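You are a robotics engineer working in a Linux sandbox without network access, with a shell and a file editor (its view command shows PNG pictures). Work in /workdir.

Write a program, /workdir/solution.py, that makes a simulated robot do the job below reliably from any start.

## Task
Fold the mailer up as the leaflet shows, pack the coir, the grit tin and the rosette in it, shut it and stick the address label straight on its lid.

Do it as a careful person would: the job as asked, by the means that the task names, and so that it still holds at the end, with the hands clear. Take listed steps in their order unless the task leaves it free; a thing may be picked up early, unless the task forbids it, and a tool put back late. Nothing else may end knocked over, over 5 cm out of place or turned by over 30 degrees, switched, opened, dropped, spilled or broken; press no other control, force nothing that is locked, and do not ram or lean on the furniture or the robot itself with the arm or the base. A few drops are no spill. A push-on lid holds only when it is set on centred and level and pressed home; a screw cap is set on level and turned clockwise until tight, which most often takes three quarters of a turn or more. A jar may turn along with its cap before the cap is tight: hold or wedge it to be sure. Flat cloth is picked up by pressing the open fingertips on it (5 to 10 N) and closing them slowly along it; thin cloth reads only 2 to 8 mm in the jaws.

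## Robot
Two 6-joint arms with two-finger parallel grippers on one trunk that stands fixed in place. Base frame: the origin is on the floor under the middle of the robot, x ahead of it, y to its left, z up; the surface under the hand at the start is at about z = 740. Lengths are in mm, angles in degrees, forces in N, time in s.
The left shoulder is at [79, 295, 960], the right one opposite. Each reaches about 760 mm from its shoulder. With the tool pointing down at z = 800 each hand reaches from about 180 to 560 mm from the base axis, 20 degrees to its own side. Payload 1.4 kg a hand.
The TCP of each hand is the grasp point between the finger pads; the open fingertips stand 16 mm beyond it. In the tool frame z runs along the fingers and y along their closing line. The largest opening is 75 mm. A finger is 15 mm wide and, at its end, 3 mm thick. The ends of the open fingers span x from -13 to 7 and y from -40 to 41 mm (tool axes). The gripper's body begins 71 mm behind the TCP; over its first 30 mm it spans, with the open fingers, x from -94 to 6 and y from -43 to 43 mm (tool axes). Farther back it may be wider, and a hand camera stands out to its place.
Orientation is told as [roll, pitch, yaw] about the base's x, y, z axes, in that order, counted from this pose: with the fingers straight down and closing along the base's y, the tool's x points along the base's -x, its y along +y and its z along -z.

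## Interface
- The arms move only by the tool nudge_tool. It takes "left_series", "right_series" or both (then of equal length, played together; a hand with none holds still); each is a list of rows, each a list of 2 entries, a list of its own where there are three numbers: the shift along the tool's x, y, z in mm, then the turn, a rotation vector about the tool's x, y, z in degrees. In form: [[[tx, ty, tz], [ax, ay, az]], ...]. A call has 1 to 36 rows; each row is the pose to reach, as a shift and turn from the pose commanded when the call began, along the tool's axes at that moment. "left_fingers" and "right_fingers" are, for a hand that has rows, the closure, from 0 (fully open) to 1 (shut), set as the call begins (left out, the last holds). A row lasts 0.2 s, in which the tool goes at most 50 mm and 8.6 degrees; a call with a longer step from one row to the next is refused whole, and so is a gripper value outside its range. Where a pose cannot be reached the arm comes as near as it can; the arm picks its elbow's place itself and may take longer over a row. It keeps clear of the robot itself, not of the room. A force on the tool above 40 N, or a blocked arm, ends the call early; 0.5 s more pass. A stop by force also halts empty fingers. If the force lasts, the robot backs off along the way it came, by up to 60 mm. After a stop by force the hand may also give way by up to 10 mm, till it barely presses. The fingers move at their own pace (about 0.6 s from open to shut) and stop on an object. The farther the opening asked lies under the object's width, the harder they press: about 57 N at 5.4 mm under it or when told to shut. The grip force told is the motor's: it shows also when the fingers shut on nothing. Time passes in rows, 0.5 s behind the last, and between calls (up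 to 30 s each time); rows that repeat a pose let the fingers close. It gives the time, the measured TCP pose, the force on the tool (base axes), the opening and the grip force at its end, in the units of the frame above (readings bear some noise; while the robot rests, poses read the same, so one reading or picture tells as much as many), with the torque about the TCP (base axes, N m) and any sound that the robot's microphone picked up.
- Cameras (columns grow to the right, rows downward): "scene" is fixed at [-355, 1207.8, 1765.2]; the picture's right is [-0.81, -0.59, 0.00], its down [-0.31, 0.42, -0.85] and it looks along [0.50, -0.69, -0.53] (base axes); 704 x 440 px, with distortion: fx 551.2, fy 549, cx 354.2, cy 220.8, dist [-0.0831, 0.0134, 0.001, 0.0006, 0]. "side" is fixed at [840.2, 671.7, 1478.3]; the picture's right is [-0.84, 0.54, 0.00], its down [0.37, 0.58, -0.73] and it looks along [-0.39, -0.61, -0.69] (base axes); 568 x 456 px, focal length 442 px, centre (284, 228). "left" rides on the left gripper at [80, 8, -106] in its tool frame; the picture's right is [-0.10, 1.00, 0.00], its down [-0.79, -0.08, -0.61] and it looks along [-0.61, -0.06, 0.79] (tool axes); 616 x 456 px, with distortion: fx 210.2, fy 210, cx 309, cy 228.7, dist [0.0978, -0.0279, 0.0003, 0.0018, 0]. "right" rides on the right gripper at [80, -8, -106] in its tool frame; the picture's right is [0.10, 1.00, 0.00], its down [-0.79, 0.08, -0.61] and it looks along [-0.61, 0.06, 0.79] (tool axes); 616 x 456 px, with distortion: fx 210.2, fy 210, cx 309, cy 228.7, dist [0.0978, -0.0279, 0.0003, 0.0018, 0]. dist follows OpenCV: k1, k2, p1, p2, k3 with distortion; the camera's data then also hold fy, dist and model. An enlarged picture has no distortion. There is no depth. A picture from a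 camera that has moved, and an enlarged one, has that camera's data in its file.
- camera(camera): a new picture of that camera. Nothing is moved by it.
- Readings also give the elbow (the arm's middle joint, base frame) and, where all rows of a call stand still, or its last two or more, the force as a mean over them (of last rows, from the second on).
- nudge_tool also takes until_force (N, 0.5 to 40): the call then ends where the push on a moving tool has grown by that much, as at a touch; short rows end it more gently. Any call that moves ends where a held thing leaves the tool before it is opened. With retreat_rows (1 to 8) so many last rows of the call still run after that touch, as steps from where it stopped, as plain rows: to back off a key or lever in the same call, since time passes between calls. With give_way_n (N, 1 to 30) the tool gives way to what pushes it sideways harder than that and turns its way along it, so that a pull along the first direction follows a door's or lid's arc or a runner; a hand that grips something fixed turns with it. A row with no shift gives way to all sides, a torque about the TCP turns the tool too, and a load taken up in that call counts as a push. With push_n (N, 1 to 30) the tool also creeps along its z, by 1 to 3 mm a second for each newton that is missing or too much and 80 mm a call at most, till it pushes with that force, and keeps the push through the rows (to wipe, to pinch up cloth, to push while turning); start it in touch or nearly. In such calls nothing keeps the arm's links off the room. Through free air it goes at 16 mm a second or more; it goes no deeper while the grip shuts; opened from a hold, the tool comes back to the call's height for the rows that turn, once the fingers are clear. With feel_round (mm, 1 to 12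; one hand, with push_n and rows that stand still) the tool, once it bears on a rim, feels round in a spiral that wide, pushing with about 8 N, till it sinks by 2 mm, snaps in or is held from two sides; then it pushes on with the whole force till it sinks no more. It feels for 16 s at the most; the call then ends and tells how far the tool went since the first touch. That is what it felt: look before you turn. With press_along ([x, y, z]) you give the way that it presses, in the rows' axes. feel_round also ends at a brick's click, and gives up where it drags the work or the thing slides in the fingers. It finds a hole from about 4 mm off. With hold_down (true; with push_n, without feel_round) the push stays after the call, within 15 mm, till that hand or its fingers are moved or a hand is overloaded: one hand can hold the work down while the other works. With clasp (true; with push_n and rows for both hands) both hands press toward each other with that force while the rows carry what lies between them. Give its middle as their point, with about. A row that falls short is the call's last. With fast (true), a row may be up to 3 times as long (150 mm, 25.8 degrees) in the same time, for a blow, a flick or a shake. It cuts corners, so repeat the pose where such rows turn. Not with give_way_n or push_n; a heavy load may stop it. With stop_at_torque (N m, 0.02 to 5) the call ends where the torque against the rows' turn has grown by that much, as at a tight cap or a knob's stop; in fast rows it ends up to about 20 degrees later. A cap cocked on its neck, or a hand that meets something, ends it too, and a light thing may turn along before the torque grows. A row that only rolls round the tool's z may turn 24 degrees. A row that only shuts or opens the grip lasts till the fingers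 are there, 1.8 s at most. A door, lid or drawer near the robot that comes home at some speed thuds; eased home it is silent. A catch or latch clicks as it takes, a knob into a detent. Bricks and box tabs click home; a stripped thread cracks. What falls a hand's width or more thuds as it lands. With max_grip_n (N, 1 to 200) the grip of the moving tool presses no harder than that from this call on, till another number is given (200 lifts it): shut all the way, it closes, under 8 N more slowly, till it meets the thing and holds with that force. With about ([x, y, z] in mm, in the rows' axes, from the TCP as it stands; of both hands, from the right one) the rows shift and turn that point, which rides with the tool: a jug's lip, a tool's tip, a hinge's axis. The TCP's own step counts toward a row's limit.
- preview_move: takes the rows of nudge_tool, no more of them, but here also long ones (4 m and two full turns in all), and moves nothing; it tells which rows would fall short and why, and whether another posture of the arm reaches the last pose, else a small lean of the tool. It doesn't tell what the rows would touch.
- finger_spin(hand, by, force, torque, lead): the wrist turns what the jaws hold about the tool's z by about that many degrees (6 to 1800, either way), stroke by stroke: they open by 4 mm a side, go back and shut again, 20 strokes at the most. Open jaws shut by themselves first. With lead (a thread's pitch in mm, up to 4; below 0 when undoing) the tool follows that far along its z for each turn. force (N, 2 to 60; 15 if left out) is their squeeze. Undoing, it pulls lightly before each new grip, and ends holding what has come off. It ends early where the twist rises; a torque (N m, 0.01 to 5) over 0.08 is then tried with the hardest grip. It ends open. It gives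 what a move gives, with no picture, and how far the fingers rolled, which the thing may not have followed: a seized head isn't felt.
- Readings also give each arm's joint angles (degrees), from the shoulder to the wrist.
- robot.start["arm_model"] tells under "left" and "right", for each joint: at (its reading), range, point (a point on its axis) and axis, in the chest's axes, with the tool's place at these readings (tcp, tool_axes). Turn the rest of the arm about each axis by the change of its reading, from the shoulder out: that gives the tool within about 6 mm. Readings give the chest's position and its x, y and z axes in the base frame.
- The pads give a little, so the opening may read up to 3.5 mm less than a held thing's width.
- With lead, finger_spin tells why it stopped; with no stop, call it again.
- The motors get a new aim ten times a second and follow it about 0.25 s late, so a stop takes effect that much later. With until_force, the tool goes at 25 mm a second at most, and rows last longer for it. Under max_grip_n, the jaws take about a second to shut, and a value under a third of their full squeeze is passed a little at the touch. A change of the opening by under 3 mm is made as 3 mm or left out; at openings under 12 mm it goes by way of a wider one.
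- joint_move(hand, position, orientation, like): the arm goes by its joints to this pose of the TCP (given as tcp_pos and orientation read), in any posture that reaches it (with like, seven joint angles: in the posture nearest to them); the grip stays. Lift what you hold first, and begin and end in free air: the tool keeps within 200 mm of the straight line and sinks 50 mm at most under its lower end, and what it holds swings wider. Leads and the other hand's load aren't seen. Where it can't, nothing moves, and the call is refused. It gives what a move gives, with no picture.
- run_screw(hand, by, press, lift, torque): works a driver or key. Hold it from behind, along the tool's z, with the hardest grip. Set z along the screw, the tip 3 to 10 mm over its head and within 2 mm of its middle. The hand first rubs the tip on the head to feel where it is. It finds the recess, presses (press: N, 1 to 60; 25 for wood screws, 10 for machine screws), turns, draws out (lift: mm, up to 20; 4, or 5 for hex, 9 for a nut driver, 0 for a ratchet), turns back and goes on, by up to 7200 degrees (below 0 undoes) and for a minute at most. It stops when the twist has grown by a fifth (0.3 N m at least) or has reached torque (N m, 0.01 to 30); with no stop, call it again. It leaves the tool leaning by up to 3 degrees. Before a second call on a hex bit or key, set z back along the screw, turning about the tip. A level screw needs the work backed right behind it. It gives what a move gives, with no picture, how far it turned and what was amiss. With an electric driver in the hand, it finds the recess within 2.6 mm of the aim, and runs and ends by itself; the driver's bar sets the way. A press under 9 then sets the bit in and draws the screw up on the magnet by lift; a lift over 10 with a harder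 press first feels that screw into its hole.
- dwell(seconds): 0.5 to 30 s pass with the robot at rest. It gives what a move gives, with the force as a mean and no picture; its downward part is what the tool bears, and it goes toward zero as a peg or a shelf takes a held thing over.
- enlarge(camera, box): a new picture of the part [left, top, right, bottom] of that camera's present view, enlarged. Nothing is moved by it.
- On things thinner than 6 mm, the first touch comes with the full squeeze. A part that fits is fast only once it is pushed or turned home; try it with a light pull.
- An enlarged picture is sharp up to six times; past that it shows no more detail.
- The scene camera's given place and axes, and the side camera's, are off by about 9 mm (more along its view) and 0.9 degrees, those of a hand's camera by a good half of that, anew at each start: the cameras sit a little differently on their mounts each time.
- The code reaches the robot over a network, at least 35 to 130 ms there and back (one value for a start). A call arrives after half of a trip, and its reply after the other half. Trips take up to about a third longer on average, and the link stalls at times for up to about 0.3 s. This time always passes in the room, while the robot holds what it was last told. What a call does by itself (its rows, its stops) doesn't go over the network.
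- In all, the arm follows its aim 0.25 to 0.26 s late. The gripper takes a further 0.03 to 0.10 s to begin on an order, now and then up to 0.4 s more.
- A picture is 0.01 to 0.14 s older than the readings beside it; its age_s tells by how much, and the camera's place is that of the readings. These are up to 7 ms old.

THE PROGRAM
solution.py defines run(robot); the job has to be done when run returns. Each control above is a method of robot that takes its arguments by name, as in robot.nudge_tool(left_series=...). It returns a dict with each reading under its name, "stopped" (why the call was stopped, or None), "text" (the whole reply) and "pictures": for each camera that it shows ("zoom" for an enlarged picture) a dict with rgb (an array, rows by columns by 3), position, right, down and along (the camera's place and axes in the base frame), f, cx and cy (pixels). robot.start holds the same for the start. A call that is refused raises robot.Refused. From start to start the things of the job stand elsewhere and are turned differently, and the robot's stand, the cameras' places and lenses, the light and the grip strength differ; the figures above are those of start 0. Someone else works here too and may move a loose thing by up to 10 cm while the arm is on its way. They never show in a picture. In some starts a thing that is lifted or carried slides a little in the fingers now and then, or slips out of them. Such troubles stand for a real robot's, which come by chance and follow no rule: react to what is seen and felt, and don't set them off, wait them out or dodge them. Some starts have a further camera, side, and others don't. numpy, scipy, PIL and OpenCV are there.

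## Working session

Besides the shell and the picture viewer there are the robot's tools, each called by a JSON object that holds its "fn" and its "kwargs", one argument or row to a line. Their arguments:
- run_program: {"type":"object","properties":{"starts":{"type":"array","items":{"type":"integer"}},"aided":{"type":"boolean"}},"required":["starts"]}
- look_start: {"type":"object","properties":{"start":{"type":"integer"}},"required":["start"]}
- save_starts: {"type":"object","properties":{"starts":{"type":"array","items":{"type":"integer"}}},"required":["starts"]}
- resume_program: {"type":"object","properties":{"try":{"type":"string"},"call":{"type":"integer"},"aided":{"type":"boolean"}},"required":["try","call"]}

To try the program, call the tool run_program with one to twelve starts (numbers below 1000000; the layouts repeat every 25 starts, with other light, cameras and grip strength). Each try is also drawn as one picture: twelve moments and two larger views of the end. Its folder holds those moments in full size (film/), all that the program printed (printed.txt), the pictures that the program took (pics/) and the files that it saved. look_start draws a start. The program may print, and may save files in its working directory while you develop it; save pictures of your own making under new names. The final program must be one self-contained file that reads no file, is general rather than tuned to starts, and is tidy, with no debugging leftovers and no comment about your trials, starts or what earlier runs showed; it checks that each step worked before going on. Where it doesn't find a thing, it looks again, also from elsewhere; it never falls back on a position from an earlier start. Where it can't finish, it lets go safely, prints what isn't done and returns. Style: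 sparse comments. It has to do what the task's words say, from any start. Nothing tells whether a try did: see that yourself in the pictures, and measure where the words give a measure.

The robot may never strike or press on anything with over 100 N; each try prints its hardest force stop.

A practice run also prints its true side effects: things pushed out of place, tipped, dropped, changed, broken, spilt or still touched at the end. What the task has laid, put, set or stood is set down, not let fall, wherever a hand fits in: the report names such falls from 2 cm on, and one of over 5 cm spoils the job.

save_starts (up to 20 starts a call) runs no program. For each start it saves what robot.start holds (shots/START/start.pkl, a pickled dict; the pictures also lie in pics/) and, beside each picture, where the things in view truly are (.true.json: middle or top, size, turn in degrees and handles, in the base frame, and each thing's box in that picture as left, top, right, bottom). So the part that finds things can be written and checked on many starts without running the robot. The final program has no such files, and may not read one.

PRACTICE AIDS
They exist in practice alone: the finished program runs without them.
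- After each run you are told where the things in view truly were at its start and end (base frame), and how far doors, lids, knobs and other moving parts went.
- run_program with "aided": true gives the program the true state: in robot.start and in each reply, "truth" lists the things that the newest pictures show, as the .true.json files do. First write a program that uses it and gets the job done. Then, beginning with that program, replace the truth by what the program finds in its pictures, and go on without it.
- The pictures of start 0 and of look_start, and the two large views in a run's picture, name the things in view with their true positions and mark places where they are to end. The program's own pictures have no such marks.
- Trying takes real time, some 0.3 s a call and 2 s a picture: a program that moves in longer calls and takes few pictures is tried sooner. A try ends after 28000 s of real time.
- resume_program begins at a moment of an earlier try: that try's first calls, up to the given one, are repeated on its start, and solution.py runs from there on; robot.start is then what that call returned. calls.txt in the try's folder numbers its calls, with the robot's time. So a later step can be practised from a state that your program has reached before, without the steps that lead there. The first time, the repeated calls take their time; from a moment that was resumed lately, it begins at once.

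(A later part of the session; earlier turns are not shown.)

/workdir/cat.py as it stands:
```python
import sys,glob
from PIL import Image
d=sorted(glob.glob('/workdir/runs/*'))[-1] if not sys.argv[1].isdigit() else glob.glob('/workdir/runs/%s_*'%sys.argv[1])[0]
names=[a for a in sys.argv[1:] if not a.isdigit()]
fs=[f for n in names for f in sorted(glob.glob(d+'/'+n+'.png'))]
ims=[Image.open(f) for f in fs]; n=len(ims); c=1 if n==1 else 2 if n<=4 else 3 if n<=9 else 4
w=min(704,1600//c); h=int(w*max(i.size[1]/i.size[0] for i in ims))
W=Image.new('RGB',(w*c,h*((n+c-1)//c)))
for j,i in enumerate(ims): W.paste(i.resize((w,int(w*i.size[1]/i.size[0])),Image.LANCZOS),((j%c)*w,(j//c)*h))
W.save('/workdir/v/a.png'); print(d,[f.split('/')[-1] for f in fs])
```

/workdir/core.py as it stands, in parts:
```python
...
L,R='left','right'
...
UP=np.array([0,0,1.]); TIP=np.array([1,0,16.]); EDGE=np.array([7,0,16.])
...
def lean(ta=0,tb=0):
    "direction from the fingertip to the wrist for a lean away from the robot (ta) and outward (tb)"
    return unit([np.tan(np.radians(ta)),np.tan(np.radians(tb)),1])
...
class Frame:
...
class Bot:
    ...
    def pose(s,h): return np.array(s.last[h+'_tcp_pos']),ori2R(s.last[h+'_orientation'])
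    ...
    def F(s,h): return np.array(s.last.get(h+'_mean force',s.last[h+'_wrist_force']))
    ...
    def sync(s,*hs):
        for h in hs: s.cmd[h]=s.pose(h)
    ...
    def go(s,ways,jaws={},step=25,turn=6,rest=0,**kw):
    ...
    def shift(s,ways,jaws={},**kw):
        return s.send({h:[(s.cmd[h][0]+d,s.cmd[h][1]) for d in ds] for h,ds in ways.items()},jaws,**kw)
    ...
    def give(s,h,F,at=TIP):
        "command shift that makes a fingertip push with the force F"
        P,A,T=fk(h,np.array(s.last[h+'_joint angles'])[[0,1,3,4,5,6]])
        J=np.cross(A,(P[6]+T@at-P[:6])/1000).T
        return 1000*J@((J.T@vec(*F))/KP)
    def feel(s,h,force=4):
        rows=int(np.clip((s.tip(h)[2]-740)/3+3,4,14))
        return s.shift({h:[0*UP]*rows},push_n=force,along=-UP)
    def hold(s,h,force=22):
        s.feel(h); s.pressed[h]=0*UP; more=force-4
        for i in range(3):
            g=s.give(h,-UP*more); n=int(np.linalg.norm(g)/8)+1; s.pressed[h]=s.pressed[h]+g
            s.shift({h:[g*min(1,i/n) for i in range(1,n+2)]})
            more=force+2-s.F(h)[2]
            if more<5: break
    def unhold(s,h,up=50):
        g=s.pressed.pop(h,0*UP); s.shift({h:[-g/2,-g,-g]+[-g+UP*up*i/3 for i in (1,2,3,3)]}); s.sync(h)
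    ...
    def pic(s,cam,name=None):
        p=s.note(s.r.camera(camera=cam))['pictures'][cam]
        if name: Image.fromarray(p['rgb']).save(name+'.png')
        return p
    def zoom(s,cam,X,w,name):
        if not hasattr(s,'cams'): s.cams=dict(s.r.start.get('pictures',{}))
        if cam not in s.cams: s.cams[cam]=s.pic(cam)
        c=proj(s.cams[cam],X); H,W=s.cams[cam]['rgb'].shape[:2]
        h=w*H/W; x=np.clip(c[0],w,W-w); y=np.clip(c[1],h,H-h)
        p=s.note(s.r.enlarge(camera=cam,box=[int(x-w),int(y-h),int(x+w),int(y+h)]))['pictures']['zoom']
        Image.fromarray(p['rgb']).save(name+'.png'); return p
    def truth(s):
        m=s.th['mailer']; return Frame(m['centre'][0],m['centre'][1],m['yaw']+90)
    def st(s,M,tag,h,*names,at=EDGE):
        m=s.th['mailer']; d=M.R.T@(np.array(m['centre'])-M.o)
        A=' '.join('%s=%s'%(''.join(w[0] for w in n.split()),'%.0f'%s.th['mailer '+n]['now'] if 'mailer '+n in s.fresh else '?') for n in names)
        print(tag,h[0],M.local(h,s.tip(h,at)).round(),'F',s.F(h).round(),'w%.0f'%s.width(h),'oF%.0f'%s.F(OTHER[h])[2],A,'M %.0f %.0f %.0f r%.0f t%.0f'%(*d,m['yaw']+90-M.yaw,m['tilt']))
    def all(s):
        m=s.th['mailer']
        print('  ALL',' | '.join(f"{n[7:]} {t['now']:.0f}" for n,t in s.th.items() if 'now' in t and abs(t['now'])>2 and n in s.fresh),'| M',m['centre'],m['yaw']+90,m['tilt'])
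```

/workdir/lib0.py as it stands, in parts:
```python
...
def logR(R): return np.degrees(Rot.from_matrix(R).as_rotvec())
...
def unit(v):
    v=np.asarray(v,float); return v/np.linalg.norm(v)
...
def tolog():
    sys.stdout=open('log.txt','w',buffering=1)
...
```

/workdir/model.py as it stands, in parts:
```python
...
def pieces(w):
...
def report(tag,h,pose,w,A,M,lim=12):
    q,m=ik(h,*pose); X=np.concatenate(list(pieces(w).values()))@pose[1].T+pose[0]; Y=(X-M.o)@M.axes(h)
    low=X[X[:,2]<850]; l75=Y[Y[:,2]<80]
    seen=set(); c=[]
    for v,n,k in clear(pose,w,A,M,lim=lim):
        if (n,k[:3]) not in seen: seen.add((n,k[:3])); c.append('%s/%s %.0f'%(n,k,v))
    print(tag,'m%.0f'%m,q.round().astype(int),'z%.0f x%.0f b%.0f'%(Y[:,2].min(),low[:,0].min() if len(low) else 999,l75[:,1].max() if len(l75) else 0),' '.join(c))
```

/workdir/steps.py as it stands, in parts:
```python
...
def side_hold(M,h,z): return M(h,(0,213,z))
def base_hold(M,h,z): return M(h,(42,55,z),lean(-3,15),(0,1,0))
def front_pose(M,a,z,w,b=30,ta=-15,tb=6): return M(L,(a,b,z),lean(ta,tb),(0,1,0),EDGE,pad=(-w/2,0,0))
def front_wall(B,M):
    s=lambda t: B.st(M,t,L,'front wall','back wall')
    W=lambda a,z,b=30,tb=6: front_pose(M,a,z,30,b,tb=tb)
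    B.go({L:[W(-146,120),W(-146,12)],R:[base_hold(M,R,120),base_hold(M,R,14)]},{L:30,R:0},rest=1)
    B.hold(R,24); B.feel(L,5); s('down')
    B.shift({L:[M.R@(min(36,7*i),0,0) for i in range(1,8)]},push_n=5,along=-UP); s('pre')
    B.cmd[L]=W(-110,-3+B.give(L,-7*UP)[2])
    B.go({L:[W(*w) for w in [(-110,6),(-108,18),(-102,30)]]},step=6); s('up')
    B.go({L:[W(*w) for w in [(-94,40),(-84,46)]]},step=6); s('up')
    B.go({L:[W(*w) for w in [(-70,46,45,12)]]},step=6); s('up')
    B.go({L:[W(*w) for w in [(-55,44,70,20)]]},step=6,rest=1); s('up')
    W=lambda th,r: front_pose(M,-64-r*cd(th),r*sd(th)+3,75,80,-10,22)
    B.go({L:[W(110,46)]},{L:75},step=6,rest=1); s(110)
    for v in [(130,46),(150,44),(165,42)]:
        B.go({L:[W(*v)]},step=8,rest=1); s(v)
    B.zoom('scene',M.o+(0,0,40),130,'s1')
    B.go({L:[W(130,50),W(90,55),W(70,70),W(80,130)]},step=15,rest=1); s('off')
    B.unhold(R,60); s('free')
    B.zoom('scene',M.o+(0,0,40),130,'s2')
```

View /workdir/v/a.png

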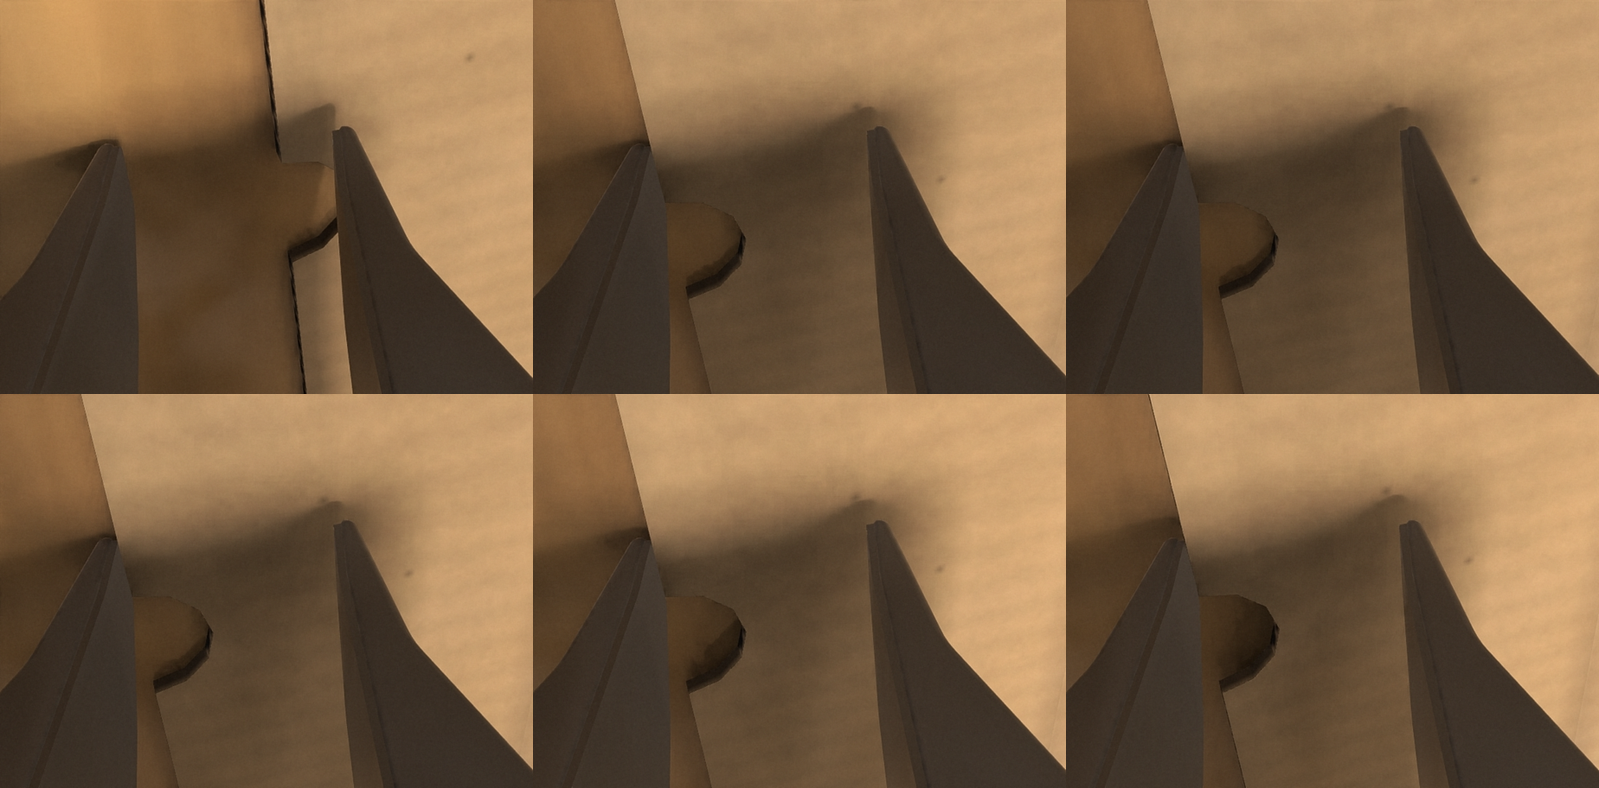

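```bash
cd /workdir; python3 - <<'E'
s=open('steps.py').read()
s=s[:s.index('def front_wall')]
s+='''def catch_edge(B,h,d,load=24):
    "slide along the table against an edge; gives how far the finger went"
    B.feel(h,5); p0=B.pose(h)[0]; c0=B.cmd[h][0]; more=16+load
    for i in range(3):
        n=int(more/7)+1
        B.shift({h:[d*more*min(1,i/n) for i in range(1,n+2)]},push_n=5,along=-UP)
        went=(B.pose(h)[0]-p0)@d; more=load-((B.cmd[h][0]-c0)@d-went)
        if more<4: break
    return went
def arc(B,h,d,r,angles,fade=lambda t:0,**kw):
    p,T=B.cmd[h]; up=B.give(h,UP*7)[2]
    return [(p+d*(r*(1-cd(t))-fade(t))+UP*(r*sd(t)+up),T) for t in angles]
def front_wall(B,M):
    s=lambda t: B.st(M,t,L,'front wall','back wall')
    W=lambda a,z,b=30,tb=6: front_pose(M,a,z,30,b,tb=tb)
    B.go({L:[W(-144,120),W(-144,12)],R:[base_hold(M,R,120),base_hold(M,R,14)]},{L:30,R:0},rest=1)
    B.hold(R,24); d=M.R[:,0]; print(catch_edge(B,L,d)); s('pre')
    A=arc(B,L,d,69,[0,10,20,30,40,50],lambda t:t*.2)
    B.go({L:A[:3]},step=4); s('up')
    B.go({L:A[3:]},step=6); s('up')
    B.sync(L)
    B.go({L:[W(*w) for w in [(-75,46,45,12)]]},step=6); s('up')
    B.go({L:[W(*w) for w in [(-55,44,70,20)]]},step=6,rest=1); s('up')
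    W=lambda th,r: front_pose(M,-64-r*cd(th),r*sd(th)+3,75,80,-10,22)
    B.go({L:[W(110,46)]},{L:75},step=6,rest=1); s(110)
    for v in [(130,46),(150,44),(165,42)]:
        B.go({L:[W(*v)]},step=8,rest=1); s(v)
    B.zoom('scene',M.o+(0,0,40),130,'s1')
    B.go({L:[W(130,50),W(90,55),W(70,70),W(80,130)]},step=15,rest=1); s('off')
    B.unhold(R,60); s('free')
    B.zoom('scene',M.o+(0,0,40),130,'s2')
'''
s=s.replace("(42,55,z),lean(-3,15)","(38,50,z),lean(-8,15)")
open('steps.py','w').write(s)
E
cat > solution.py <<'E'
import sys; sys.path.insert(0,'/workdir')
from steps import *
def run(robot):
    tolog(); B=Bot(robot); B.pic('scene'); M=B.truth(); B.all()
    p,T=B.cmd[L]; B.go({L:(p+M.R@(-80,20,60),T)})
    front_wall(B,M); B.all()
E
```

```text
(no output)
```

{"fn": "resume_program", "kwargs": {
  "try": "042_start15",
  "call": 41,
  "aided": true
}}

```text
start 15: the program ran to its end; ended at 123 s after 22 calls; force stops 0; side effects: parcel front is still touched; picture: runs/046_start15/film.png
truly, at the start (base frame, mm): mailer middle [368.0, 19.0, 741.0], turned -91.0 degrees; coir middle [482.0, 425.0, 760.0], turned -83.0 degrees; mailer inside top [372.0, 19.0, 743.0], turned -91.0 degrees; grit tin middle [398.0, 415.0, 760.0], turned -83.0 degrees; rosette middle [315.0, 407.0, 766.0], turned -83.0 degrees; address label middle [375.0, -320.0, 815.0], turned -100.0 degrees; mailer right front ear middle [269.0, -109.0, 741.0], turned to -0.0 degrees (shut 90.0, open 0.0); mailer front wall middle [269.0, 20.0, 741.0], turned to 0.0 degrees (shut 90.0, open 0.0); mailer right outer wall middle [366.0, -119.0, 741.0], turned to 0.0 degrees (shut 90.0, open 0.0); mailer right wall top middle [365.0, -157.0, 741.0], turned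 to 0.0 degrees (shut 90.0, open 0.0); mailer right inner wall middle [365.0, -194.0, 741.0], turned to 0.0 degrees (shut 90.0, open 0.0); mailer left front ear middle [272.0, 149.0, 741.0], turned to -0.0 degrees (shut 90.0, open 0.0); mailer right back ear middle [463.0, -111.0, 741.0], turned to 0.0 degrees (shut 90.0, open 0.0); mailer back wall middle [466.0, 18.0, 741.0], turned to -0.0 degrees (shut 90.0, open 0.0); mailer left outer wall middle [369.0, 157.0, 741.0], turned to 0.0 degrees (shut 90.0, open 0.0); goods board middle [398.0, 415.0, 744.0], turned -83.0 degrees
truly, at the end (base frame, mm): mailer middle [395.0, 10.0, 741.0], turned -90.0 degrees; coir middle [482.0, 425.0, 760.0], turned -83.0 degrees; mailer inside top [399.0, 10.0, 743.0], turned -90.0 degrees; grit tin middle [398.0, 415.0, 760.0], turned -83.0 degrees; rosette middle [315.0, 407.0, 766.0], turned -83.0 degrees; address label middle [375.0, -320.0, 815.0], turned -100.0 degrees; mailer front wall middle [297.0, 10.0, 742.0], turned to 0.1 degrees (shut 90.0, open 0.0); mailer back wall middle [469.0, 9.0, 775.0], turned to 72.9 degrees (shut 90.0, open 0.0); mailer right back ear middle [468.0, -119.0, 773.0], turned to -1.2 degrees (shut 90.0, open 0.0); mailer right lid wing middle [496.0, -109.0, 868.0], turned to 0.2 degrees (shut 90.0, open 0.0); mailer lid middle [497.0, 9.0, 867.0], turned to 0.9 degrees (shut 90.0, open 0.0); mailer right outer wall middle [394.0, -128.0, 742.0], turned to 0.0 degrees (shut 90.0, open 0.0); mailer left front ear middle [299.0, 139.0, 742.0], turned to 1.1 degrees (shut 90.0, open 0.0); mailer right wall top middle [394.0, -166.0, 742.0], turned to -0.1 degrees (shut 90.0, open 0.0); mailer right front ear middle [297.0, -118.0, 742.0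], turned to 1.2 degrees (shut 90.0, open 0.0); mailer left outer wall middle [396.0, 148.0, 742.0], turned to 0.4 degrees (shut 90.0, open 0.0)
truly, parts that move: mailer right front ear turns from 90 (shut) to 0 (open) degrees: -0 at the start, -0 to 1.3 on the way, 1.2 at the end; mailer front wall turns from 90 (shut) to 0 (open) degrees: 0 at the start, 0 to 0.2 on the way, 0.1 at the end; mailer right outer wall turns from 90 (shut) to 0 (open) degrees: 0 at the start, 0 to 0 on the way, 0 at the end; mailer right wall top turns from 90 (shut) to 0 (open) degrees: 0 at the start, -0.1 to 0 on the way, -0.1 at the end; mailer right inner wall turns from 90 (shut) to 0 (open) degrees: 0 at the start, 0 to 0.1 on the way, 0.1 at the end; mailer left front ear turns from 90 (shut) to 0 (open) degrees: -0 at the start, -0 to 1.3 on the way, 1.1 at the end; mailer right back ear turns from 90 (shut) to 0 (open) degrees: 0 at the start, -1.2 to 0 on the way, -1.2 at the end; mailer back wall turns from 90 (shut) to 0 (open) degrees: -0 at the start, -0 to 73.3 on the way, 72.9 at the end
```

```bash
cd /workdir; ./lg; python3 cat.py 's[1-6]'
```

```text
  ALL left lid wing 2 | M [390.0, 7.0, 741.0] 2.0 0
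  SHORT left hand out of reach, approached as far as the arm can: row 2 (row 2: the arm would meet the robot's body; short by 1.0 mm and 0.0 degrees)
  SHORT left hand out of reach, approached as far as the arm can: row 1 (row 1: the arm would meet the robot's body; short by 7.0 mm and 0.0 degrees)
29.435709017150522
pre l [-105.   32.    2.] F [-13.   3.  13.] w30 oF27 fw=-0 bw=73 M 4 3 1 r-2 t0
  SHORT left hand out of reach, approached as far as the arm can: row 2 (row 2: the arm would meet the other arm; short by 6.0 mm and 0.0 degrees)
up l [-105.   32.    2.] F [-12.   3.  12.] w30 oF26 fw=-0 bw=73 M 4 3 1 r-2 t0
  SHORT left hand out of reach, approached as far as the arm can: row 1 (row 1: the arm would meet the other arm; short by 5.0 mm and 0.0 degrees)
up l [-105.   32.    2.] F [-12.   3.  12.] w30 oF27 fw=-0 bw=73 M 4 3 1 r-2 t0
  SHORT left hand out of reach, approached as far as the arm can: row 1 (row 1: the arm would meet the other arm; short by 6.0 mm and 1.0 degrees)
up l [-105.   32.    2.] F [-10.   2.  12.] w30 oF27 fw=-0 bw=73 M 5 3 1 r-2 t0
  SHORT left hand out of reach, approached as far as the arm can: row 1 (row 1: the arm would meet the other arm; short by 6.0 mm and 1.0 degrees)
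up l [-105.   32.    2.] F [-12.   3.  12.] w30 oF27 fw=-0 bw=73 M 5 3 1 r-2 t0
  SHORT left hand out of reach, approached as far as the arm can: row 1 (row 1: the arm would meet the other arm; short by 6.0 mm and 1.0 degrees)
110 l [-85.  32.   8.] F [-4.  2. 16.] w75 oF26 fw=0 bw=73 M 5 3 1 r-2 t0
  SHORT left hand out of reach, approached as far as the arm can: row 1 (row 1: the arm would meet the other arm; short by 8.0 mm and 1.0 degrees)
(130, 46) l [-85.  32.   8.] F [-6.  2. 16.] w75 oF27 fw=0 bw=73 M 5 3 1 r-2 t0
  SHORT left hand out of reach, approached as far as the arm can: row 1 (row 1: the arm would meet the other arm; short by 8.0 mm and 1.0 degrees)
(150, 44) l [-85.  32.   8.] F [-6.  3. 16.] w75 oF27 fw=0 bw=73 M 5 3 1 r-2 t0
  SHORT left hand out of reach, approached as far as the arm can: row 1 (row 1: the arm would meet the other arm; short by 8.0 mm and 1.0 degrees)
(165, 42) l [-85.  32.   8.] F [-6.  4. 17.] w75 oF28 fw=0 bw=73 M 5 3 1 r-2 t0
  SHORT left hand out of reach, approached as far as the arm can: row 1 (row 1: the arm would meet the other arm; short by 14.0 mm and 2.0 degrees)
off l [-85.  32.   8.] F [-5.  2. 17.] w75 oF28 fw=0 bw=73 M 5 3 1 r-2 t0
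free l [-86.  32.   8.] F [-4.  3. 17.] w75 oF-5 fw=0 bw=73 M 5 3 1 r-2 t0
  ALL back wall 73 | M [395.0, 10.0, 741.0] 0.0 0
63 123.3 s enlarge
/workdir/runs/046_start15 ['s1.png', 's2.png']
```

```bash
cd /workdir; cat > solution.py <<'E'
import sys; sys.path.insert(0,'/workdir')
from steps import *
import pickle
def run(robot):
    tolog(); B=Bot(robot); M=Frame(400,0,0); rng=np.random.default_rng(1); out=[]
    for k,(up,cam,w) in enumerate([(lean(0,0),(-1,0,0),0),(lean(-8,15),(0,1,0),0),(lean(-10,5),(-.5,-1,0),75)]):
        B.go({L:M(L,(0,260,200)),R:M(R,(0,50,140),up,cam)},{R:w,L:0},rest=2)
        pr=B.cmd[R]; p0,T0=B.cmd[L]
        for i in range(40):
            az=rng.uniform(-80,70); c=rng.uniform(-90,70); u=lean(rng.uniform(-25,5),rng.uniform(0,35)); dz=rng.uniform(-20,70)
            P=[M(L,(sd(az)*r,-50+cd(az)*r,140+dz),u,(-cd(c),-sd(c),0)) for r in np.arange(240,24,-6)]
            rows=[[(T0.T@(p-p0)).round(3).tolist(),logR(T0.T@T).round(3).tolist()] for p,T in P]
            try: t=robot.preview_move(left_series=rows)['text']
            except robot.Refused as e: t='REF '+str(e)
            out.append((pr,w,P,t))
    pickle.dump(out,open('prev.pkl','wb'))
E
```

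```text
(no output)
```

{"fn": "run_program", "kwargs": {
  "starts": [15],
  "aided": true
}}

```text
start 15: the program ran to its end; ended at 31 s after 123 calls; force stops 0; side effects: none; picture: runs/047_start15/film.png
truly, at the start (base frame, mm): mailer middle [368.0, 19.0, 741.0], turned -91.0 degrees; coir middle [482.0, 425.0, 760.0], turned -83.0 degrees; mailer inside top [372.0, 19.0, 743.0], turned -91.0 degrees; grit tin middle [398.0, 415.0, 760.0], turned -83.0 degrees; rosette middle [315.0, 407.0, 766.0], turned -83.0 degrees; address label middle [375.0, -320.0, 815.0], turned -100.0 degrees; mailer right front ear middle [269.0, -109.0, 741.0], turned to -0.0 degrees (shut 90.0, open 0.0); mailer front wall middle [269.0, 20.0, 741.0], turned to 0.0 degrees (shut 90.0, open 0.0); mailer right outer wall middle [366.0, -119.0, 741.0], turned to 0.0 degrees (shut 90.0, open 0.0); mailer right wall top middle [365.0, -157.0, 741.0], turned to 0.0 degrees (shut 90.0, open 0.0); mailer right inner wall middle [365.0, -194.0, 741.0], turned to 0.0 degrees (shut 90.0, open 0.0); mailer left front ear middle [272.0, 149.0, 741.0], turned to -0.0 degrees (shut 90.0, open 0.0); mailer right back ear middle [463.0, -111.0, 741.0], turned to 0.0 degrees (shut 90.0, open 0.0); mailer back wall middle [466.0, 18.0, 741.0], turned to -0.0 degrees (shut 90.0, open 0.0); mailer left outer wall middle [369.0, 157.0, 741.0], turned to 0.0 degrees (shut 90.0, open 0.0); goods board middle [398.0, 415.0, 744.0], turned -83.0 degrees
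truly, at the end (base frame, mm): mailer middle [368.0, 19.0, 741.0], turned -91.0 degrees; coir middle [482.0, 425.0, 760.0], turned -83.0 degrees; mailer inside top [372.0, 19.0, 743.0], turned -91.0 degrees; grit tin middle [398.0, 415.0, 760.0], turned -83.0 degrees; rosette middle [315.0, 407.0, 766.0], turned -83.0 degrees; address label middle [375.0, -320.0, 815.0], turned -100.0 degrees; mailer right outer wall middle [366.0, -119.0, 741.0], turned to 0.0 degrees (shut 90.0, open 0.0); mailer right back ear middle [463.0, -111.0, 741.0], turned to 0.0 degrees (shut 90.0, open 0.0); mailer back wall middle [466.0, 18.0, 741.0], turned to -0.0 degrees (shut 90.0, open 0.0); mailer right wall top middle [365.0, -157.0, 741.0], turned to 0.0 degrees (shut 90.0, open 0.0); mailer right front ear middle [269.0, -109.0, 741.0], turned to -0.0 degrees (shut 90.0, open 0.0); mailer right inner wall middle [365.0, -194.0, 741.0], turned to 0.0 degrees (shut 90.0, open 0.0); mailer front wall middle [269.0, 20.0, 741.0], turned to 0.0 degrees (shut 90.0, open 0.0); mailer left inner wall middle [370.0, 232.0, 741.0], turned to 0.0 degrees (shut 90.0, open 0.0); mailer left wall top middle [370.0, 195.0, 741.0], turned to 0.0 degrees (shut 90.0, open 0.0); mailer right lid wing middle [562.0, -101.0, 741.0], turned to 0.0 degrees (shut 90.0, open 0.0)
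truly, parts that move: mailer right front ear turns from 90 (shut) to 0 (open) degrees: -0 at the start, -0 to -0 on the way, -0 at the end; mailer front wall turns from 90 (shut) to 0 (open) degrees: 0 at the start, 0 to 0 on the way, 0 at the end; mailer right outer wall turns from 90 (shut) to 0 (open) degrees: 0 at the start, 0 to 0 on the way, 0 at the end; mailer right wall top turns from 90 (shut) to 0 (open) degrees: 0 at the start, 0 to 0 on the way, 0 at the end; mailer right inner wall turns from 90 (shut) to 0 (open) degrees: 0 at the start, 0 to 0 on the way, 0 at the end; mailer left front ear turns from 90 (shut) to 0 (open) degrees: -0 at the start, -0 to -0 on the way, -0 at the end; mailer right back ear turns from 90 (shut) to 0 (open) degrees: 0 at the start, 0 to 0 on the way, 0 at the end; mailer back wall turns from 90 (shut) to 0 (open) degrees: -0 at the start, -0 to -0 on the way, -0 at the end
```

```bash
cd /workdir; ./lg; python3 -c "
import pickle,glob
o=pickle.load(open(sorted(glob.glob('runs/*/prev.pkl'))[-1],'rb'))
for x in o[:3]: print(x[3][:500]);print()"
```

```text
123 30.6 s preview_move
every row is in reach

every row is in reach

left hand would fall short: row 32, 33, 34, 35, 36 (row 32: the arm would meet the other arm; short by 7.0 mm and 0.0 degrees; no clear posture reaches the last pose from here; it does with the tool turned by [-15.0, -1.0, -4.0] degrees about the base axes)
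```

```bash
cd /workdir; cat >> model.py <<'E'
_s={}
def skin(w):
    if w not in _s:
        out={}
        for k,P in pieces(w).items():
            H=ConvexHull(P); G=[]
            for a,b,c in P[H.simplices]:
                n=int(max(np.linalg.norm(b-a),np.linalg.norm(c-a))/9)+1
                G+=[a+(b-a)*i/n+(c-a)*j/n for i in range(n+1) for j in range(n+1-i)]
            out[k]=np.unique(np.round(G),axis=0)
        _s[w]=(np.concatenate(list(out.values())),np.concatenate([[k]*len(v) for k,v in out.items()]))
    return _s[w]
def gap(pa,wa,pb,wb):
    from scipy.spatial import cKDTree
    (A,na),(Bq,nb)=skin(wa),skin(wb)
    d,j=cKDTree(Bq@pb[1].T+pb[0]).query(A@pa[1].T+pa[0]); i=d.argmin()
    return round(d[i]),str(na[i]),str(nb[j[i]])
E
cat > t1.py <<'E'
from model import *
import pickle,re
o=pickle.load(open('runs/047_start15/prev.pkl','rb'))
res=[]
for pr,w,P,t in o:
    m=re.search(r'\(row (\d+): ([^;]*)',t)
    if m and 'other' in m[2]:
        k=int(m[1])-1
        res.append((gap(P[max(k-1,0)],0,pr,w),k,int(np.linalg.norm(P[k][0]-pr[0]))))
    elif not m: res.append((gap(P[-1],0,pr,w),'free'))
print(len(res)); 
for r in sorted(res,key=lambda r:r[0][0]): print(*r[0],*r[1:],end=' | ')
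E
python3 t1.py
```

```text
103
0 root- stalk 28 95 | 0 root- body free | 0 fin- cam 33 64 | 0 body cam 29 74 | 0 neck cam 29 70 | 0 body body 34 46 | 0 cam stalk free | 0 body root- 35 39 | 0 body body 32 58 | 0 root- neck 23 113 | 0 body motor 30 92 | 0 root- root+ 23 110 | 0 root- body 27 85 | 0 body body 23 109 | 0 root- body 22 113 | 0 tip- fin- free | 0 neck root- 26 92 | 0 stalk motor free | 0 body body 25 95 | 0 cam cam free | 0 stalk cam free | 0 body cam 22 117 | 0 neck cam free | 0 stalk stalk free | 0 body cam 27 91 | 0 cam stalk free | 0 neck cam 27 80 | 0 body root+ 35 36 | 0 body stalk 35 44 | 0 stalk stalk free | 1 cam stalk free | 1 body body free | 1 body body 21 115 | 1 root+ neck 28 85 | 1 cam stalk 31 79 | 1 cam cam free | 1 cam stalk free | 1 body body free | 1 root- cam 26 92 | 1 cam stalk free | 1 root+ body 34 44 | 1 body root- 35 38 | 1 root+ body 24 102 | 1 body motor 27 94 | 1 root+ body 20 126 | 1 body root+ 20 129 | 1 cam body free | 1 fin- body 21 121 | 1 body body 28 77 | 1 root- body 26 95 | 1 body motor 24 117 | 1 body body 20 125 | 1 body body free | 1 root- body 28 76 | 1 neck cam 31 60 | 1 body stalk free | 1 stalk stalk 35 37 | 1 stalk cam 25 90 | 1 root- body 22 112 | 1 body stalk free | 1 stalk stalk free | 1 neck cam 28 81 | 1 neck cam 26 87 | 1 stalk stalk free | 1 stalk cam free | 1 body cam 25 92 | 1 body cam free | 1 stalk cam free | 1 fin- root+ free | 2 body body 20 121 | 2 fin- body 27 103 | 2 body body 29 83 | 2 body body 19 136 | 2 cam stalk free | 2 body root+ 25 93 | 3 root+ motor 28 102 | 3 body body 21 115 | 3 root- body 25 107 | 3 fin- fin+ free | 3 fin- fin+ free | 3 stalk stalk free | 4 root- body 21 120 | 5 fin- cam 27 98 | 5 cam stalk 29 72 | 7 body body 31 58 | 7 body body 22 110 | 7 body root+ 17 140 | 8 body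 body 30 66 | 9 motor motor 15 150 | 9 motor motor 6 203 | 11 neck body 16 145 | 11 fin- root+ 24 114 | 12 body root+ 20 125 | 13 tip- body 31 77 | 15 body neck 17 149 | 15 body cam 21 125 | 16 body neck 14 164 | 28 body body 9 183 | 29 body motor 24 113 | 33 body motor 22 130 | 34 body motor 16 160 | 36 body neck 22 121 | 43 body motor 20 136 | 
```

```bash
cd /workdir; cat >> model.py <<'E'
def links(h,pose):
    q,m=ik(h,*pose); P,A,T=fk(h,q); p=pose[0]
    return np.array([[P[1],P[2]],[P[2],P[3]],[P[3],P[4]],[P[4],p+T@(-44,0,-100)],[p+T@(-44,0,-100),p+T@(-44,0,-60)],[p+T@(-44,0,-60),p+T@(0,0,10)]])
def linkgaps(pl,pr):
    t=np.linspace(0,1,15)[:,None,None]
    f=lambda S:(S[:,0]*(1-t)+S[:,1]*t).transpose(1,0,2)
    A,Bq=f(links(L,pl)),f(links(R,pr))
    return np.linalg.norm(A[:,None,:,None]-Bq[None,:,None,:],axis=-1).min((2,3))
E
cat > t1.py <<'E'
from model import *
from steps import *
import pickle,re
from scipy.optimize import least_squares
o=pickle.load(open('runs/047_start15/prev.pkl','rb'))
D=[];Fr=[]
for pr,w,P,t in o:
    m=re.search(r'\(row (\d+): ([^;]*)',t)
    if m and 'other' in m[2]:
        k=int(m[1])-1
        if k: D.append((linkgaps(P[k],pr)+linkgaps(P[k-1],pr))/2)
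    elif not m: Fr.append(np.min([linkgaps(p,pr) for p in P[20::3]],0))
    else: print(m[2],end=';')
D=np.array(D);Fr=np.array(Fr)
def f(r):
    S=r[:,None]+r; return np.r_[(D-S).min((1,2)),np.minimum((Fr-S).min((1,2)),0)]
s=least_squares(f,[40,40,40,40,35,10],loss='soft_l1',f_scale=3); print(s.x); print(f(s.x)[:len(D)].round())
M=Frame(390,7,2); r=s.x
for a in (-134,-110,-100): print((linkgaps(front_pose(M,a,0,30),base_hold(M,R,-5))-r[:,None]-r).round()[1:5,1:5].min())
print((linkgaps(front_pose(M,-104,0,30),base_hold(M,R,-5))-r[:,None]-r).round())
print(ik(L,*front_pose(M,-104,0,30)),ik(R,*base_hold(M,R,0)))
E
python3 t1.py
```

```text
the arm can't take that pose from this posture;joint 4 at its end (1 is at the shoulder);joint 4 at its end (1 is at the shoulder);the arm can't take that pose from this posture;joint 4 at its end (1 is at the shoulder);joint 4 at its end (1 is at the shoulder);joint 4 at its end (1 is at the shoulder);joint 4 at its end (1 is at the shoulder);joint 4 at its end (1 is at the shoulder);joint 4 at its end (1 is at the shoulder);joint 4 at its end (1 is at the shoulder);joint 4 at its end (1 is at the shoulder);joint 4 at its end (1 is at the shoulder);joint 4 at its end (1 is at the shoulder);joint 4 at its end (1 is at the shoulder);joint 4 at its end (1 is at the shoulder);joint 4 at its end (1 is at the shoulder);[40.  40.7 46.6 55.7 29.5 17.1]
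[ -9.   7.  28.   9. -10.  -5.   4.  12.   0.  15.   3.   5.  23.  13.  16.  -0.  -3.  13.  -3.  -8.  14.   7.  30.  -6. -18. -21.   2.   9.   8.
 -21. -16. -16. -25.  -3. -18. -18. -22. -15. -10.  18.   6. -29.   1.  -1. -14.  -6.   7.  27.  -9.   8.   0.  -8.  -5. -16.   8.  -1.  -8.  -3.
   2.  -2.   1.   5.  22.  22.  10.  32.   6.  12.  24.   3.  18. -10.  27.]
61.0
38.0
28.0
[[266. 254. 286. 319. 375. 406.]
 [161.  68.  74.  90. 152. 192.]
 [155.  62.  62.  56.  99. 132.]
 [181.  65.  49.  32.  59.  81.]
 [249. 115.  76.  53.  77.  91.]
 [288. 150.  99.  65.  88. 100.]]
(array([ 57.3,  33.8, 116.6,  16.9,  99.8, -32.5]), np.float64(58.42525502460283)) (array([ 36.5,  44.7,  95.6,  24.7,  82.2, -55.5]), np.float64(62.461831123748524))
```

```bash
cd /workdir; cat > t1.py <<'E'
from model import *
from steps import *
import pickle,re
from scipy.optimize import least_squares
o=pickle.load(open('runs/047_start15/prev.pkl','rb'))
def fr(h,pose):
    q,m=ik(h,*pose); P,A,T=fk(h,q); x4=A[4]*SG[h]; z4=unit(P[3]-P[4])
    return np.array([P[2],P[3],P[4],x4,z4,pose[0],*pose[1].T])
D=[];Fr=[]
for pr,w,P,t in o:
    m=re.search(r'\(row (\d+): ([^;]*)',t)
    if m and 'other' in m[2]:
        k=int(m[1])-1
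        if k: D.append(((fr(L,P[k])+fr(L,P[k-1]))/2,fr(R,pr)))
    elif not m: Fr+=[(fr(L,p),fr(R,pr)) for p in P[23::6]]
M=Frame(390,7,2); D.append((fr(L,front_pose(M,-112,0,30)),fr(R,base_hold(M,R,-5))))
D=np.array(D);Fr=np.array(Fr)
def spheres(F,v):
    e,j4,j5,x4,z4,p,X,Y,Z=F.transpose(1,0,2); S=[];r=[]
    def cap(a,b,rad,n=6):
        for t in np.linspace(0,1,n): S.append(a+(b-a)*t); r.append(rad)
    cap(e,j4,v[0],10); cap(j4,j4+x4*v[1]-z4*v[2],v[3],3); cap(j5+x4*v[4],j5+x4*v[5],v[6],4)
    cap(p-44*X-166*Z,p-44*X+v[7]*Z,v[8],4); cap(p+v[9]*X+v[10]*Z,p+v[11]*X+v[10]*Z,v[12],4); cap(p+v[13]*X-50*Z,p+5*Z,v[14],4)
    return np.stack(S,1),np.array(r)
def g(D,v):
    A,r=spheres(D[:,0],v); Bq,_=spheres(D[:,1],v)
    return (np.linalg.norm(A[:,:,None]-Bq[:,None],axis=-1)-r[:,None]-r).min((1,2))
v0=np.array([35,40,20,40,0,70,38,-100,38,-70,-75,-20,30,-30,10.])
f=lambda v: np.r_[g(D,v),np.minimum(g(Fr,v),0),(v-v0)*.05]
s=least_squares(f,v0,loss='soft_l1',f_scale=3); print(s.x.round().tolist()); print(g(D,s.x).round().astype(int),g(Fr,s.x).min())
E
python3 t1.py
```

```text
[28.0, -48.0, -26.0, 54.0, -4.0, 52.0, 42.0, -89.0, 44.0, -48.0, -77.0, 62.0, -12.0, -29.0, 8.0]
[  0   0  17   4   0  -4   3  -3  -1  -2   2   2  -1  -3  10  -6  -2   5   1   4  -2   2   4  -9   1  -5   5   1   1  -7   0   0 -12 -11   0   0  -6
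  -2  -1   9   1 -13 -12  10   4  -1   3   2  -1   1   2 -12  -7  -5   9   2  -5  -3  -2  -3   0  -1   3   2   1   0  -5  10   5   2   0   2   0  16] -2.730458722956911
```

```bash
cd /workdir; python3 - <<'E'
s=open('model.py').read()
s=s[:s.index('def links(')]
s+='''def balls(h,pose):
    v=[28,-48,-26,54,-4,52,42,-89,44]
    q,m=ik(h,*pose); P,A,T=fk(h,q); x4=A[4]*SG[h]; z4=unit(P[3]-P[4]); p=pose[0]; S=[]
    def cap(a,b,rad,n): S.extend(np.r_[a+(b-a)*t,rad] for t in np.linspace(0,1,n))
    cap(P[2],P[3],v[0],10); cap(P[3],P[3]+x4*v[1]-z4*v[2],v[3],3); cap(P[4]+x4*v[4],P[4]+x4*v[5],v[6],4); cap(p+T@(-44,0,-166),p+T@(-44,0,v[7]),v[8],4)
    return np.array(S)
def arms(pl,pr):
    A,Bq=balls(L,pl),balls(R,pr)
    return round((np.linalg.norm(A[:,None,:3]-Bq[:,:3],axis=-1)-A[:,3:]-Bq[:,3]).min())
'''
open('model.py','w').write(s)
E
cat > t1.py <<'E'
from model import *
from steps import *
for y0 in (-50,7,80):
  M=Frame(390,y0,2)
  for hb,ta,tb,cam in [(50,-8,15,(0,1,0)),(45,-5,28,(0,1,0)),(45,-8,20,(-.35,-1,0)),(60,-5,28,(0,1,0))]:
    H=M(R,(40,hb,0),lean(ta,tb),cam)
    if y0==7: report('h',R,H,0,dict(back=72,front=165),M,20)
    P=[(front_pose(M,-100,0,30,30,-12,15),30),(front_pose(M,-70,46,30,45,-12,18),30),(front_pose(M,-23,14,75,80,-10,22),75)]
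    print(y0,[(arms(p,H),gap(p,w,H,0)[0]) for p,w in P])
E
python3 t1.py
```

```text
-50 [(14, 46), (0, 17), (24, 2)]
-50 [(35, 52), (34, 23), (45, 8)]
-50 [(71, 34), (83, 1), (116, 3)]
-50 [(46, 52), (46, 27), (59, 21)]
h m62 [ 36  45  95  25  82 -56] z-2 x374 b174 base/tip- -2 lid/body 11 back/body 11 base/fin+ 16 wingR/body 17 back/tip- 19 back/root- 20
7 [(18, 46), (4, 17), (22, 2)]
h m60 [ 31  43 100  18  68 -58] z-3 x384 b198 base/tip- -2 back/body 6 lid/body 7 wingR/body 9 base/fin+ 12 back/root- 14 beR/body 15 back/tip- 17 beR/fin- 18 back/fin- 18 beR/cam 18 wingR/fin- 18 beR/root- 19 front/fin+ 19 lid/fin- 20
7 [(41, 52), (39, 23), (45, 8)]
h m26 [ 24  45 104  16  75  92] z-2 x380 b180 beR/body -7 beR/root+ -6 wingR/body -4 base/tip- -3 beR/fin+ -1 lid/body 1 back/body 1 back/fin+ 5 back/root+ 6 wingR/neck 9 back/tip+ 9 wingR/fin+ 11 base/fin+ 11 beR/tip+ 12 lid/fin+ 14 wingR/root+ 14 lid/root+ 17 outerR/tip- 17 outerR/fin+ 18 beR/neck 18 lid/neck 18 front/fin- 18 front/tip- 19 wingR/motor 19 topR/root- 19 innerR/root- 19
7 [(80, 34), (91, 1), (116, 3)]
h m58 [ 29  42 102  18  68 -60] z-3 x384 b213 base/tip- -2 back/body 6 beR/body 6 lid/body 7 wingR/body 9 base/fin+ 11 back/root- 15 beR/root- 15 back/tip- 17 beR/fin- 18 back/fin- 18 wingR/fin- 19 front/fin+ 19
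7 [(52, 52), (51, 27), (59, 21)]
80 [(22, 46), (8, 17), (22, 2)]
80 [(47, 52), (45, 23), (45, 8)]
80 [(88, 34), (98, 1), (116, 3)]
80 [(57, 52), (58, 27), (59, 21)]
```

```bash
cd /workdir; python3 - <<'E'
s=open('steps.py').read()
s=s.replace("(38,50,z),lean(-8,15)","(36,52,z),lean(-7,28)").replace("b=30,ta=-15,tb=6","b=30,ta=-12,tb=15").replace("b=30,tb=6:","b=30,tb=15:").replace("(-75,46,45,12)","(-75,46,45,18)").replace("(-55,44,70,20)","(-55,44,75,22)").replace("75,80,-10,22","75,88,-10,24")
open('steps.py','w').write(s)
E
cat > solution.py <<'E'
import sys; sys.path.insert(0,'/workdir')
from steps import *
def run(robot):
    tolog(); B=Bot(robot); B.pic('scene'); M=B.truth(); B.all()
    p,T=B.cmd[L]; B.go({L:(p+M.R@(-80,20,60),T)})
    front_wall(B,M); B.all()
E
```

```text
(no output)
```

{"fn": "resume_program", "kwargs": {
  "try": "042_start15",
  "call": 41,
  "aided": true
}}

```text
start 15: the program ran to its end; ended at 131 s after 21 calls; force stops 0; side effects: none; picture: runs/048_start15/film.png
truly, at the start (base frame, mm): mailer middle [368.0, 19.0, 741.0], turned -91.0 degrees; coir middle [482.0, 425.0, 760.0], turned -83.0 degrees; mailer inside top [372.0, 19.0, 743.0], turned -91.0 degrees; grit tin middle [398.0, 415.0, 760.0], turned -83.0 degrees; rosette middle [315.0, 407.0, 766.0], turned -83.0 degrees; address label middle [375.0, -320.0, 815.0], turned -100.0 degrees; mailer right front ear middle [269.0, -109.0, 741.0], turned to -0.0 degrees (shut 90.0, open 0.0); mailer front wall middle [269.0, 20.0, 741.0], turned to 0.0 degrees (shut 90.0, open 0.0); mailer right outer wall middle [366.0, -119.0, 741.0], turned to 0.0 degrees (shut 90.0, open 0.0); mailer right wall top middle [365.0, -157.0, 741.0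], turned to 0.0 degrees (shut 90.0, open 0.0); mailer right inner wall middle [365.0, -194.0, 741.0], turned to 0.0 degrees (shut 90.0, open 0.0); mailer left front ear middle [272.0, 149.0, 741.0], turned to -0.0 degrees (shut 90.0, open 0.0); mailer right back ear middle [463.0, -111.0, 741.0], turned to 0.0 degrees (shut 90.0, open 0.0); mailer back wall middle [466.0, 18.0, 741.0], turned to -0.0 degrees (shut 90.0, open 0.0); mailer left outer wall middle [369.0, 157.0, 741.0], turned to 0.0 degrees (shut 90.0, open 0.0); goods board middle [398.0, 415.0, 744.0], turned -83.0 degrees
truly, at the end (base frame, mm): mailer middle [401.0, 14.0, 741.0], turned -93.0 degrees; coir middle [482.0, 425.0, 760.0], turned -83.0 degrees; mailer inside top [405.0, 14.0, 743.0], turned -93.0 degrees; grit tin middle [398.0, 415.0, 760.0], turned -83.0 degrees; rosette middle [315.0, 407.0, 766.0], turned -83.0 degrees; address label middle [375.0, -320.0, 815.0], turned -100.0 degrees; mailer right back ear middle [467.0, -119.0, 773.0], turned to -1.2 degrees (shut 90.0, open 0.0); mailer back wall middle [475.0, 9.0, 775.0], turned to 72.7 degrees (shut 90.0, open 0.0); mailer right lid wing middle [496.0, -110.0, 868.0], turned to 0.3 degrees (shut 90.0, open 0.0); mailer right outer wall middle [392.0, -124.0, 742.0], turned to 0.0 degrees (shut 90.0, open 0.0); mailer lid middle [503.0, 8.0, 867.0], turned to 0.8 degrees (shut 90.0, open 0.0); mailer right wall top middle [390.0, -162.0, 742.0], turned to -0.1 degrees (shut 90.0, open 0.0); mailer right front ear middle [296.0, -109.0, 743.0], turned to 1.2 degrees (shut 90.0, open 0.0); mailer right inner wall middle [388.0, -199.0, 742.0], turned to 0.1 degrees (shut 90.0, open 0.0); mailer front wall middle [302.0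, 20.0, 742.0], turned to 1.1 degrees (shut 90.0, open 0.0); mailer left front ear middle [311.0, 148.0, 743.0], turned to 1.0 degrees (shut 90.0, open 0.0)
truly, parts that move: mailer right front ear turns from 90 (shut) to 0 (open) degrees: -0 at the start, -0 to 1.3 on the way, 1.2 at the end; mailer front wall turns from 90 (shut) to 0 (open) degrees: 0 at the start, 0 to 1.2 on the way, 1.1 at the end; mailer right outer wall turns from 90 (shut) to 0 (open) degrees: 0 at the start, 0 to 0 on the way, 0 at the end; mailer right wall top turns from 90 (shut) to 0 (open) degrees: 0 at the start, -0.1 to 0 on the way, -0.1 at the end; mailer right inner wall turns from 90 (shut) to 0 (open) degrees: 0 at the start, 0 to 0.1 on the way, 0.1 at the end; mailer left front ear turns from 90 (shut) to 0 (open) degrees: -0 at the start, -0 to 1.3 on the way, 1 at the end; mailer right back ear turns from 90 (shut) to 0 (open) degrees: 0 at the start, -1.2 to 0 on the way, -1.2 at the end; mailer back wall turns from 90 (shut) to 0 (open) degrees: -0 at the start, -0 to 73.9 on the way, 72.7 at the end
```

```bash
cd /workdir; ./lg; python3 cat.py 's[1-6]'
```

```text
  ALL left lid wing 2 | M [390.0, 7.0, 741.0] 2.0 0
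30.43509984416959
pre l [-104.   32.   -1.] F [-12.   4.  13.] w30 oF24 fw=-0 bw=73 M 6 4 1 r-4 t0
up l [-79.  26.  27.] F [-0.  0. -5.] w30 oF24 fw=1 bw=73 M 10 6 1 r-5 t0
up l [-64.  26.  57.] F [ 0. -0. -4.] w30 oF25 fw=1 bw=73 M 10 6 1 r-5 t0
up l [-62.  51.  49.] F [ 4. -4. -1.] w30 oF24 fw=1 bw=73 M 10 6 1 r-5 t0
up l [-41.  79.  46.] F [ 4. -4. -2.] w30 oF24 fw=1 bw=73 M 10 6 1 r-5 t0
110 l [-9. 89. 55.] F [-5.  2.  1.] w74 oF23 fw=1 bw=73 M 10 6 1 r-5 t0
(130, 46) l [ 5. 90. 48.] F [-5.  2.  1.] w74 oF23 fw=1 bw=73 M 10 6 1 r-5 t0
(150, 44) l [ 9. 92. 34.] F [-5.  1.  2.] w74 oF23 fw=1 bw=73 M 10 6 1 r-5 t0
(165, 42) l [13. 91. 23.] F [-1.  0.  2.] w74 oF24 fw=1 bw=73 M 10 6 1 r-5 t0
off l [-48.  87. 137.] F [ 0.  0. -4.] w74 oF24 fw=1 bw=73 M 10 6 1 r-5 t0
free l [-49.  88. 138.] F [ 1. -1. -3.] w74 oF-4 fw=1 bw=73 M 11 7 1 r-5 t0
  ALL back wall 73 | M [401.0, 14.0, 741.0] -3.0 0
62 131.4 s enlarge
/workdir/runs/048_start15 ['s1.png', 's2.png']
```

```bash
cd /workdir; cat > solution.py <<'E'
import sys; sys.path.insert(0,'/workdir')
from steps import *
def run(robot):
    tolog(); B=Bot(robot); B.pic('scene'); M=B.truth(); B.all()
    p,T=B.cmd[L]; B.go({L:(p+M.R@(-80,20,60),T)})
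    H=lambda z: M(R,(36,10,z),lean(-7,28),(0,1,0))
    B.go({L:front_pose(M,-144,60,30),R:[H(120),H(14)]},{L:30,R:0},rest=1); B.hold(R,28)
    for ta,tb,tw,load in [(-12,15,0,18),(-12,15,15,18),(-12,15,-15,18),(-12,0,0,18),(-25,10,0,18),(-25,10,12,18),(-5,10,12,18),(-12,8,12,12),(-12,8,12,24)]:
        M=B.truth(); W=lambda z: M(L,(-144,30,z),lean(ta,tb),(sd(tw),cd(tw),0),EDGE,pad=(-15,0,0))
        B.go({L:[W(30),W(12)]},rest=1); d=M.R[:,0]; went=catch_edge(B,L,d,load); F=B.F(L); out=[]; p0=B.pose(L)[0]; c=B.cmd[L]
        A=arc(B,L,d,69,[0,3,6,9,12,15])
        for a in A:
            B.go({L:a},rest=1); e=B.pose(L)[0]-p0; out.append('%.0f/%.0f/%.0f'%(B.th['mailer front wall']['now'],e[2],e@d))
        N=B.truth(); print(ta,tb,tw,load,'went %.0f'%went,F.round(),' '.join(out),(N.o-M.o).round(),N.yaw-M.yaw)
        B.go({L:(A[-1][0]-d*45,c[1])}); B.sync(L)
E
```

```text
(no output)
```

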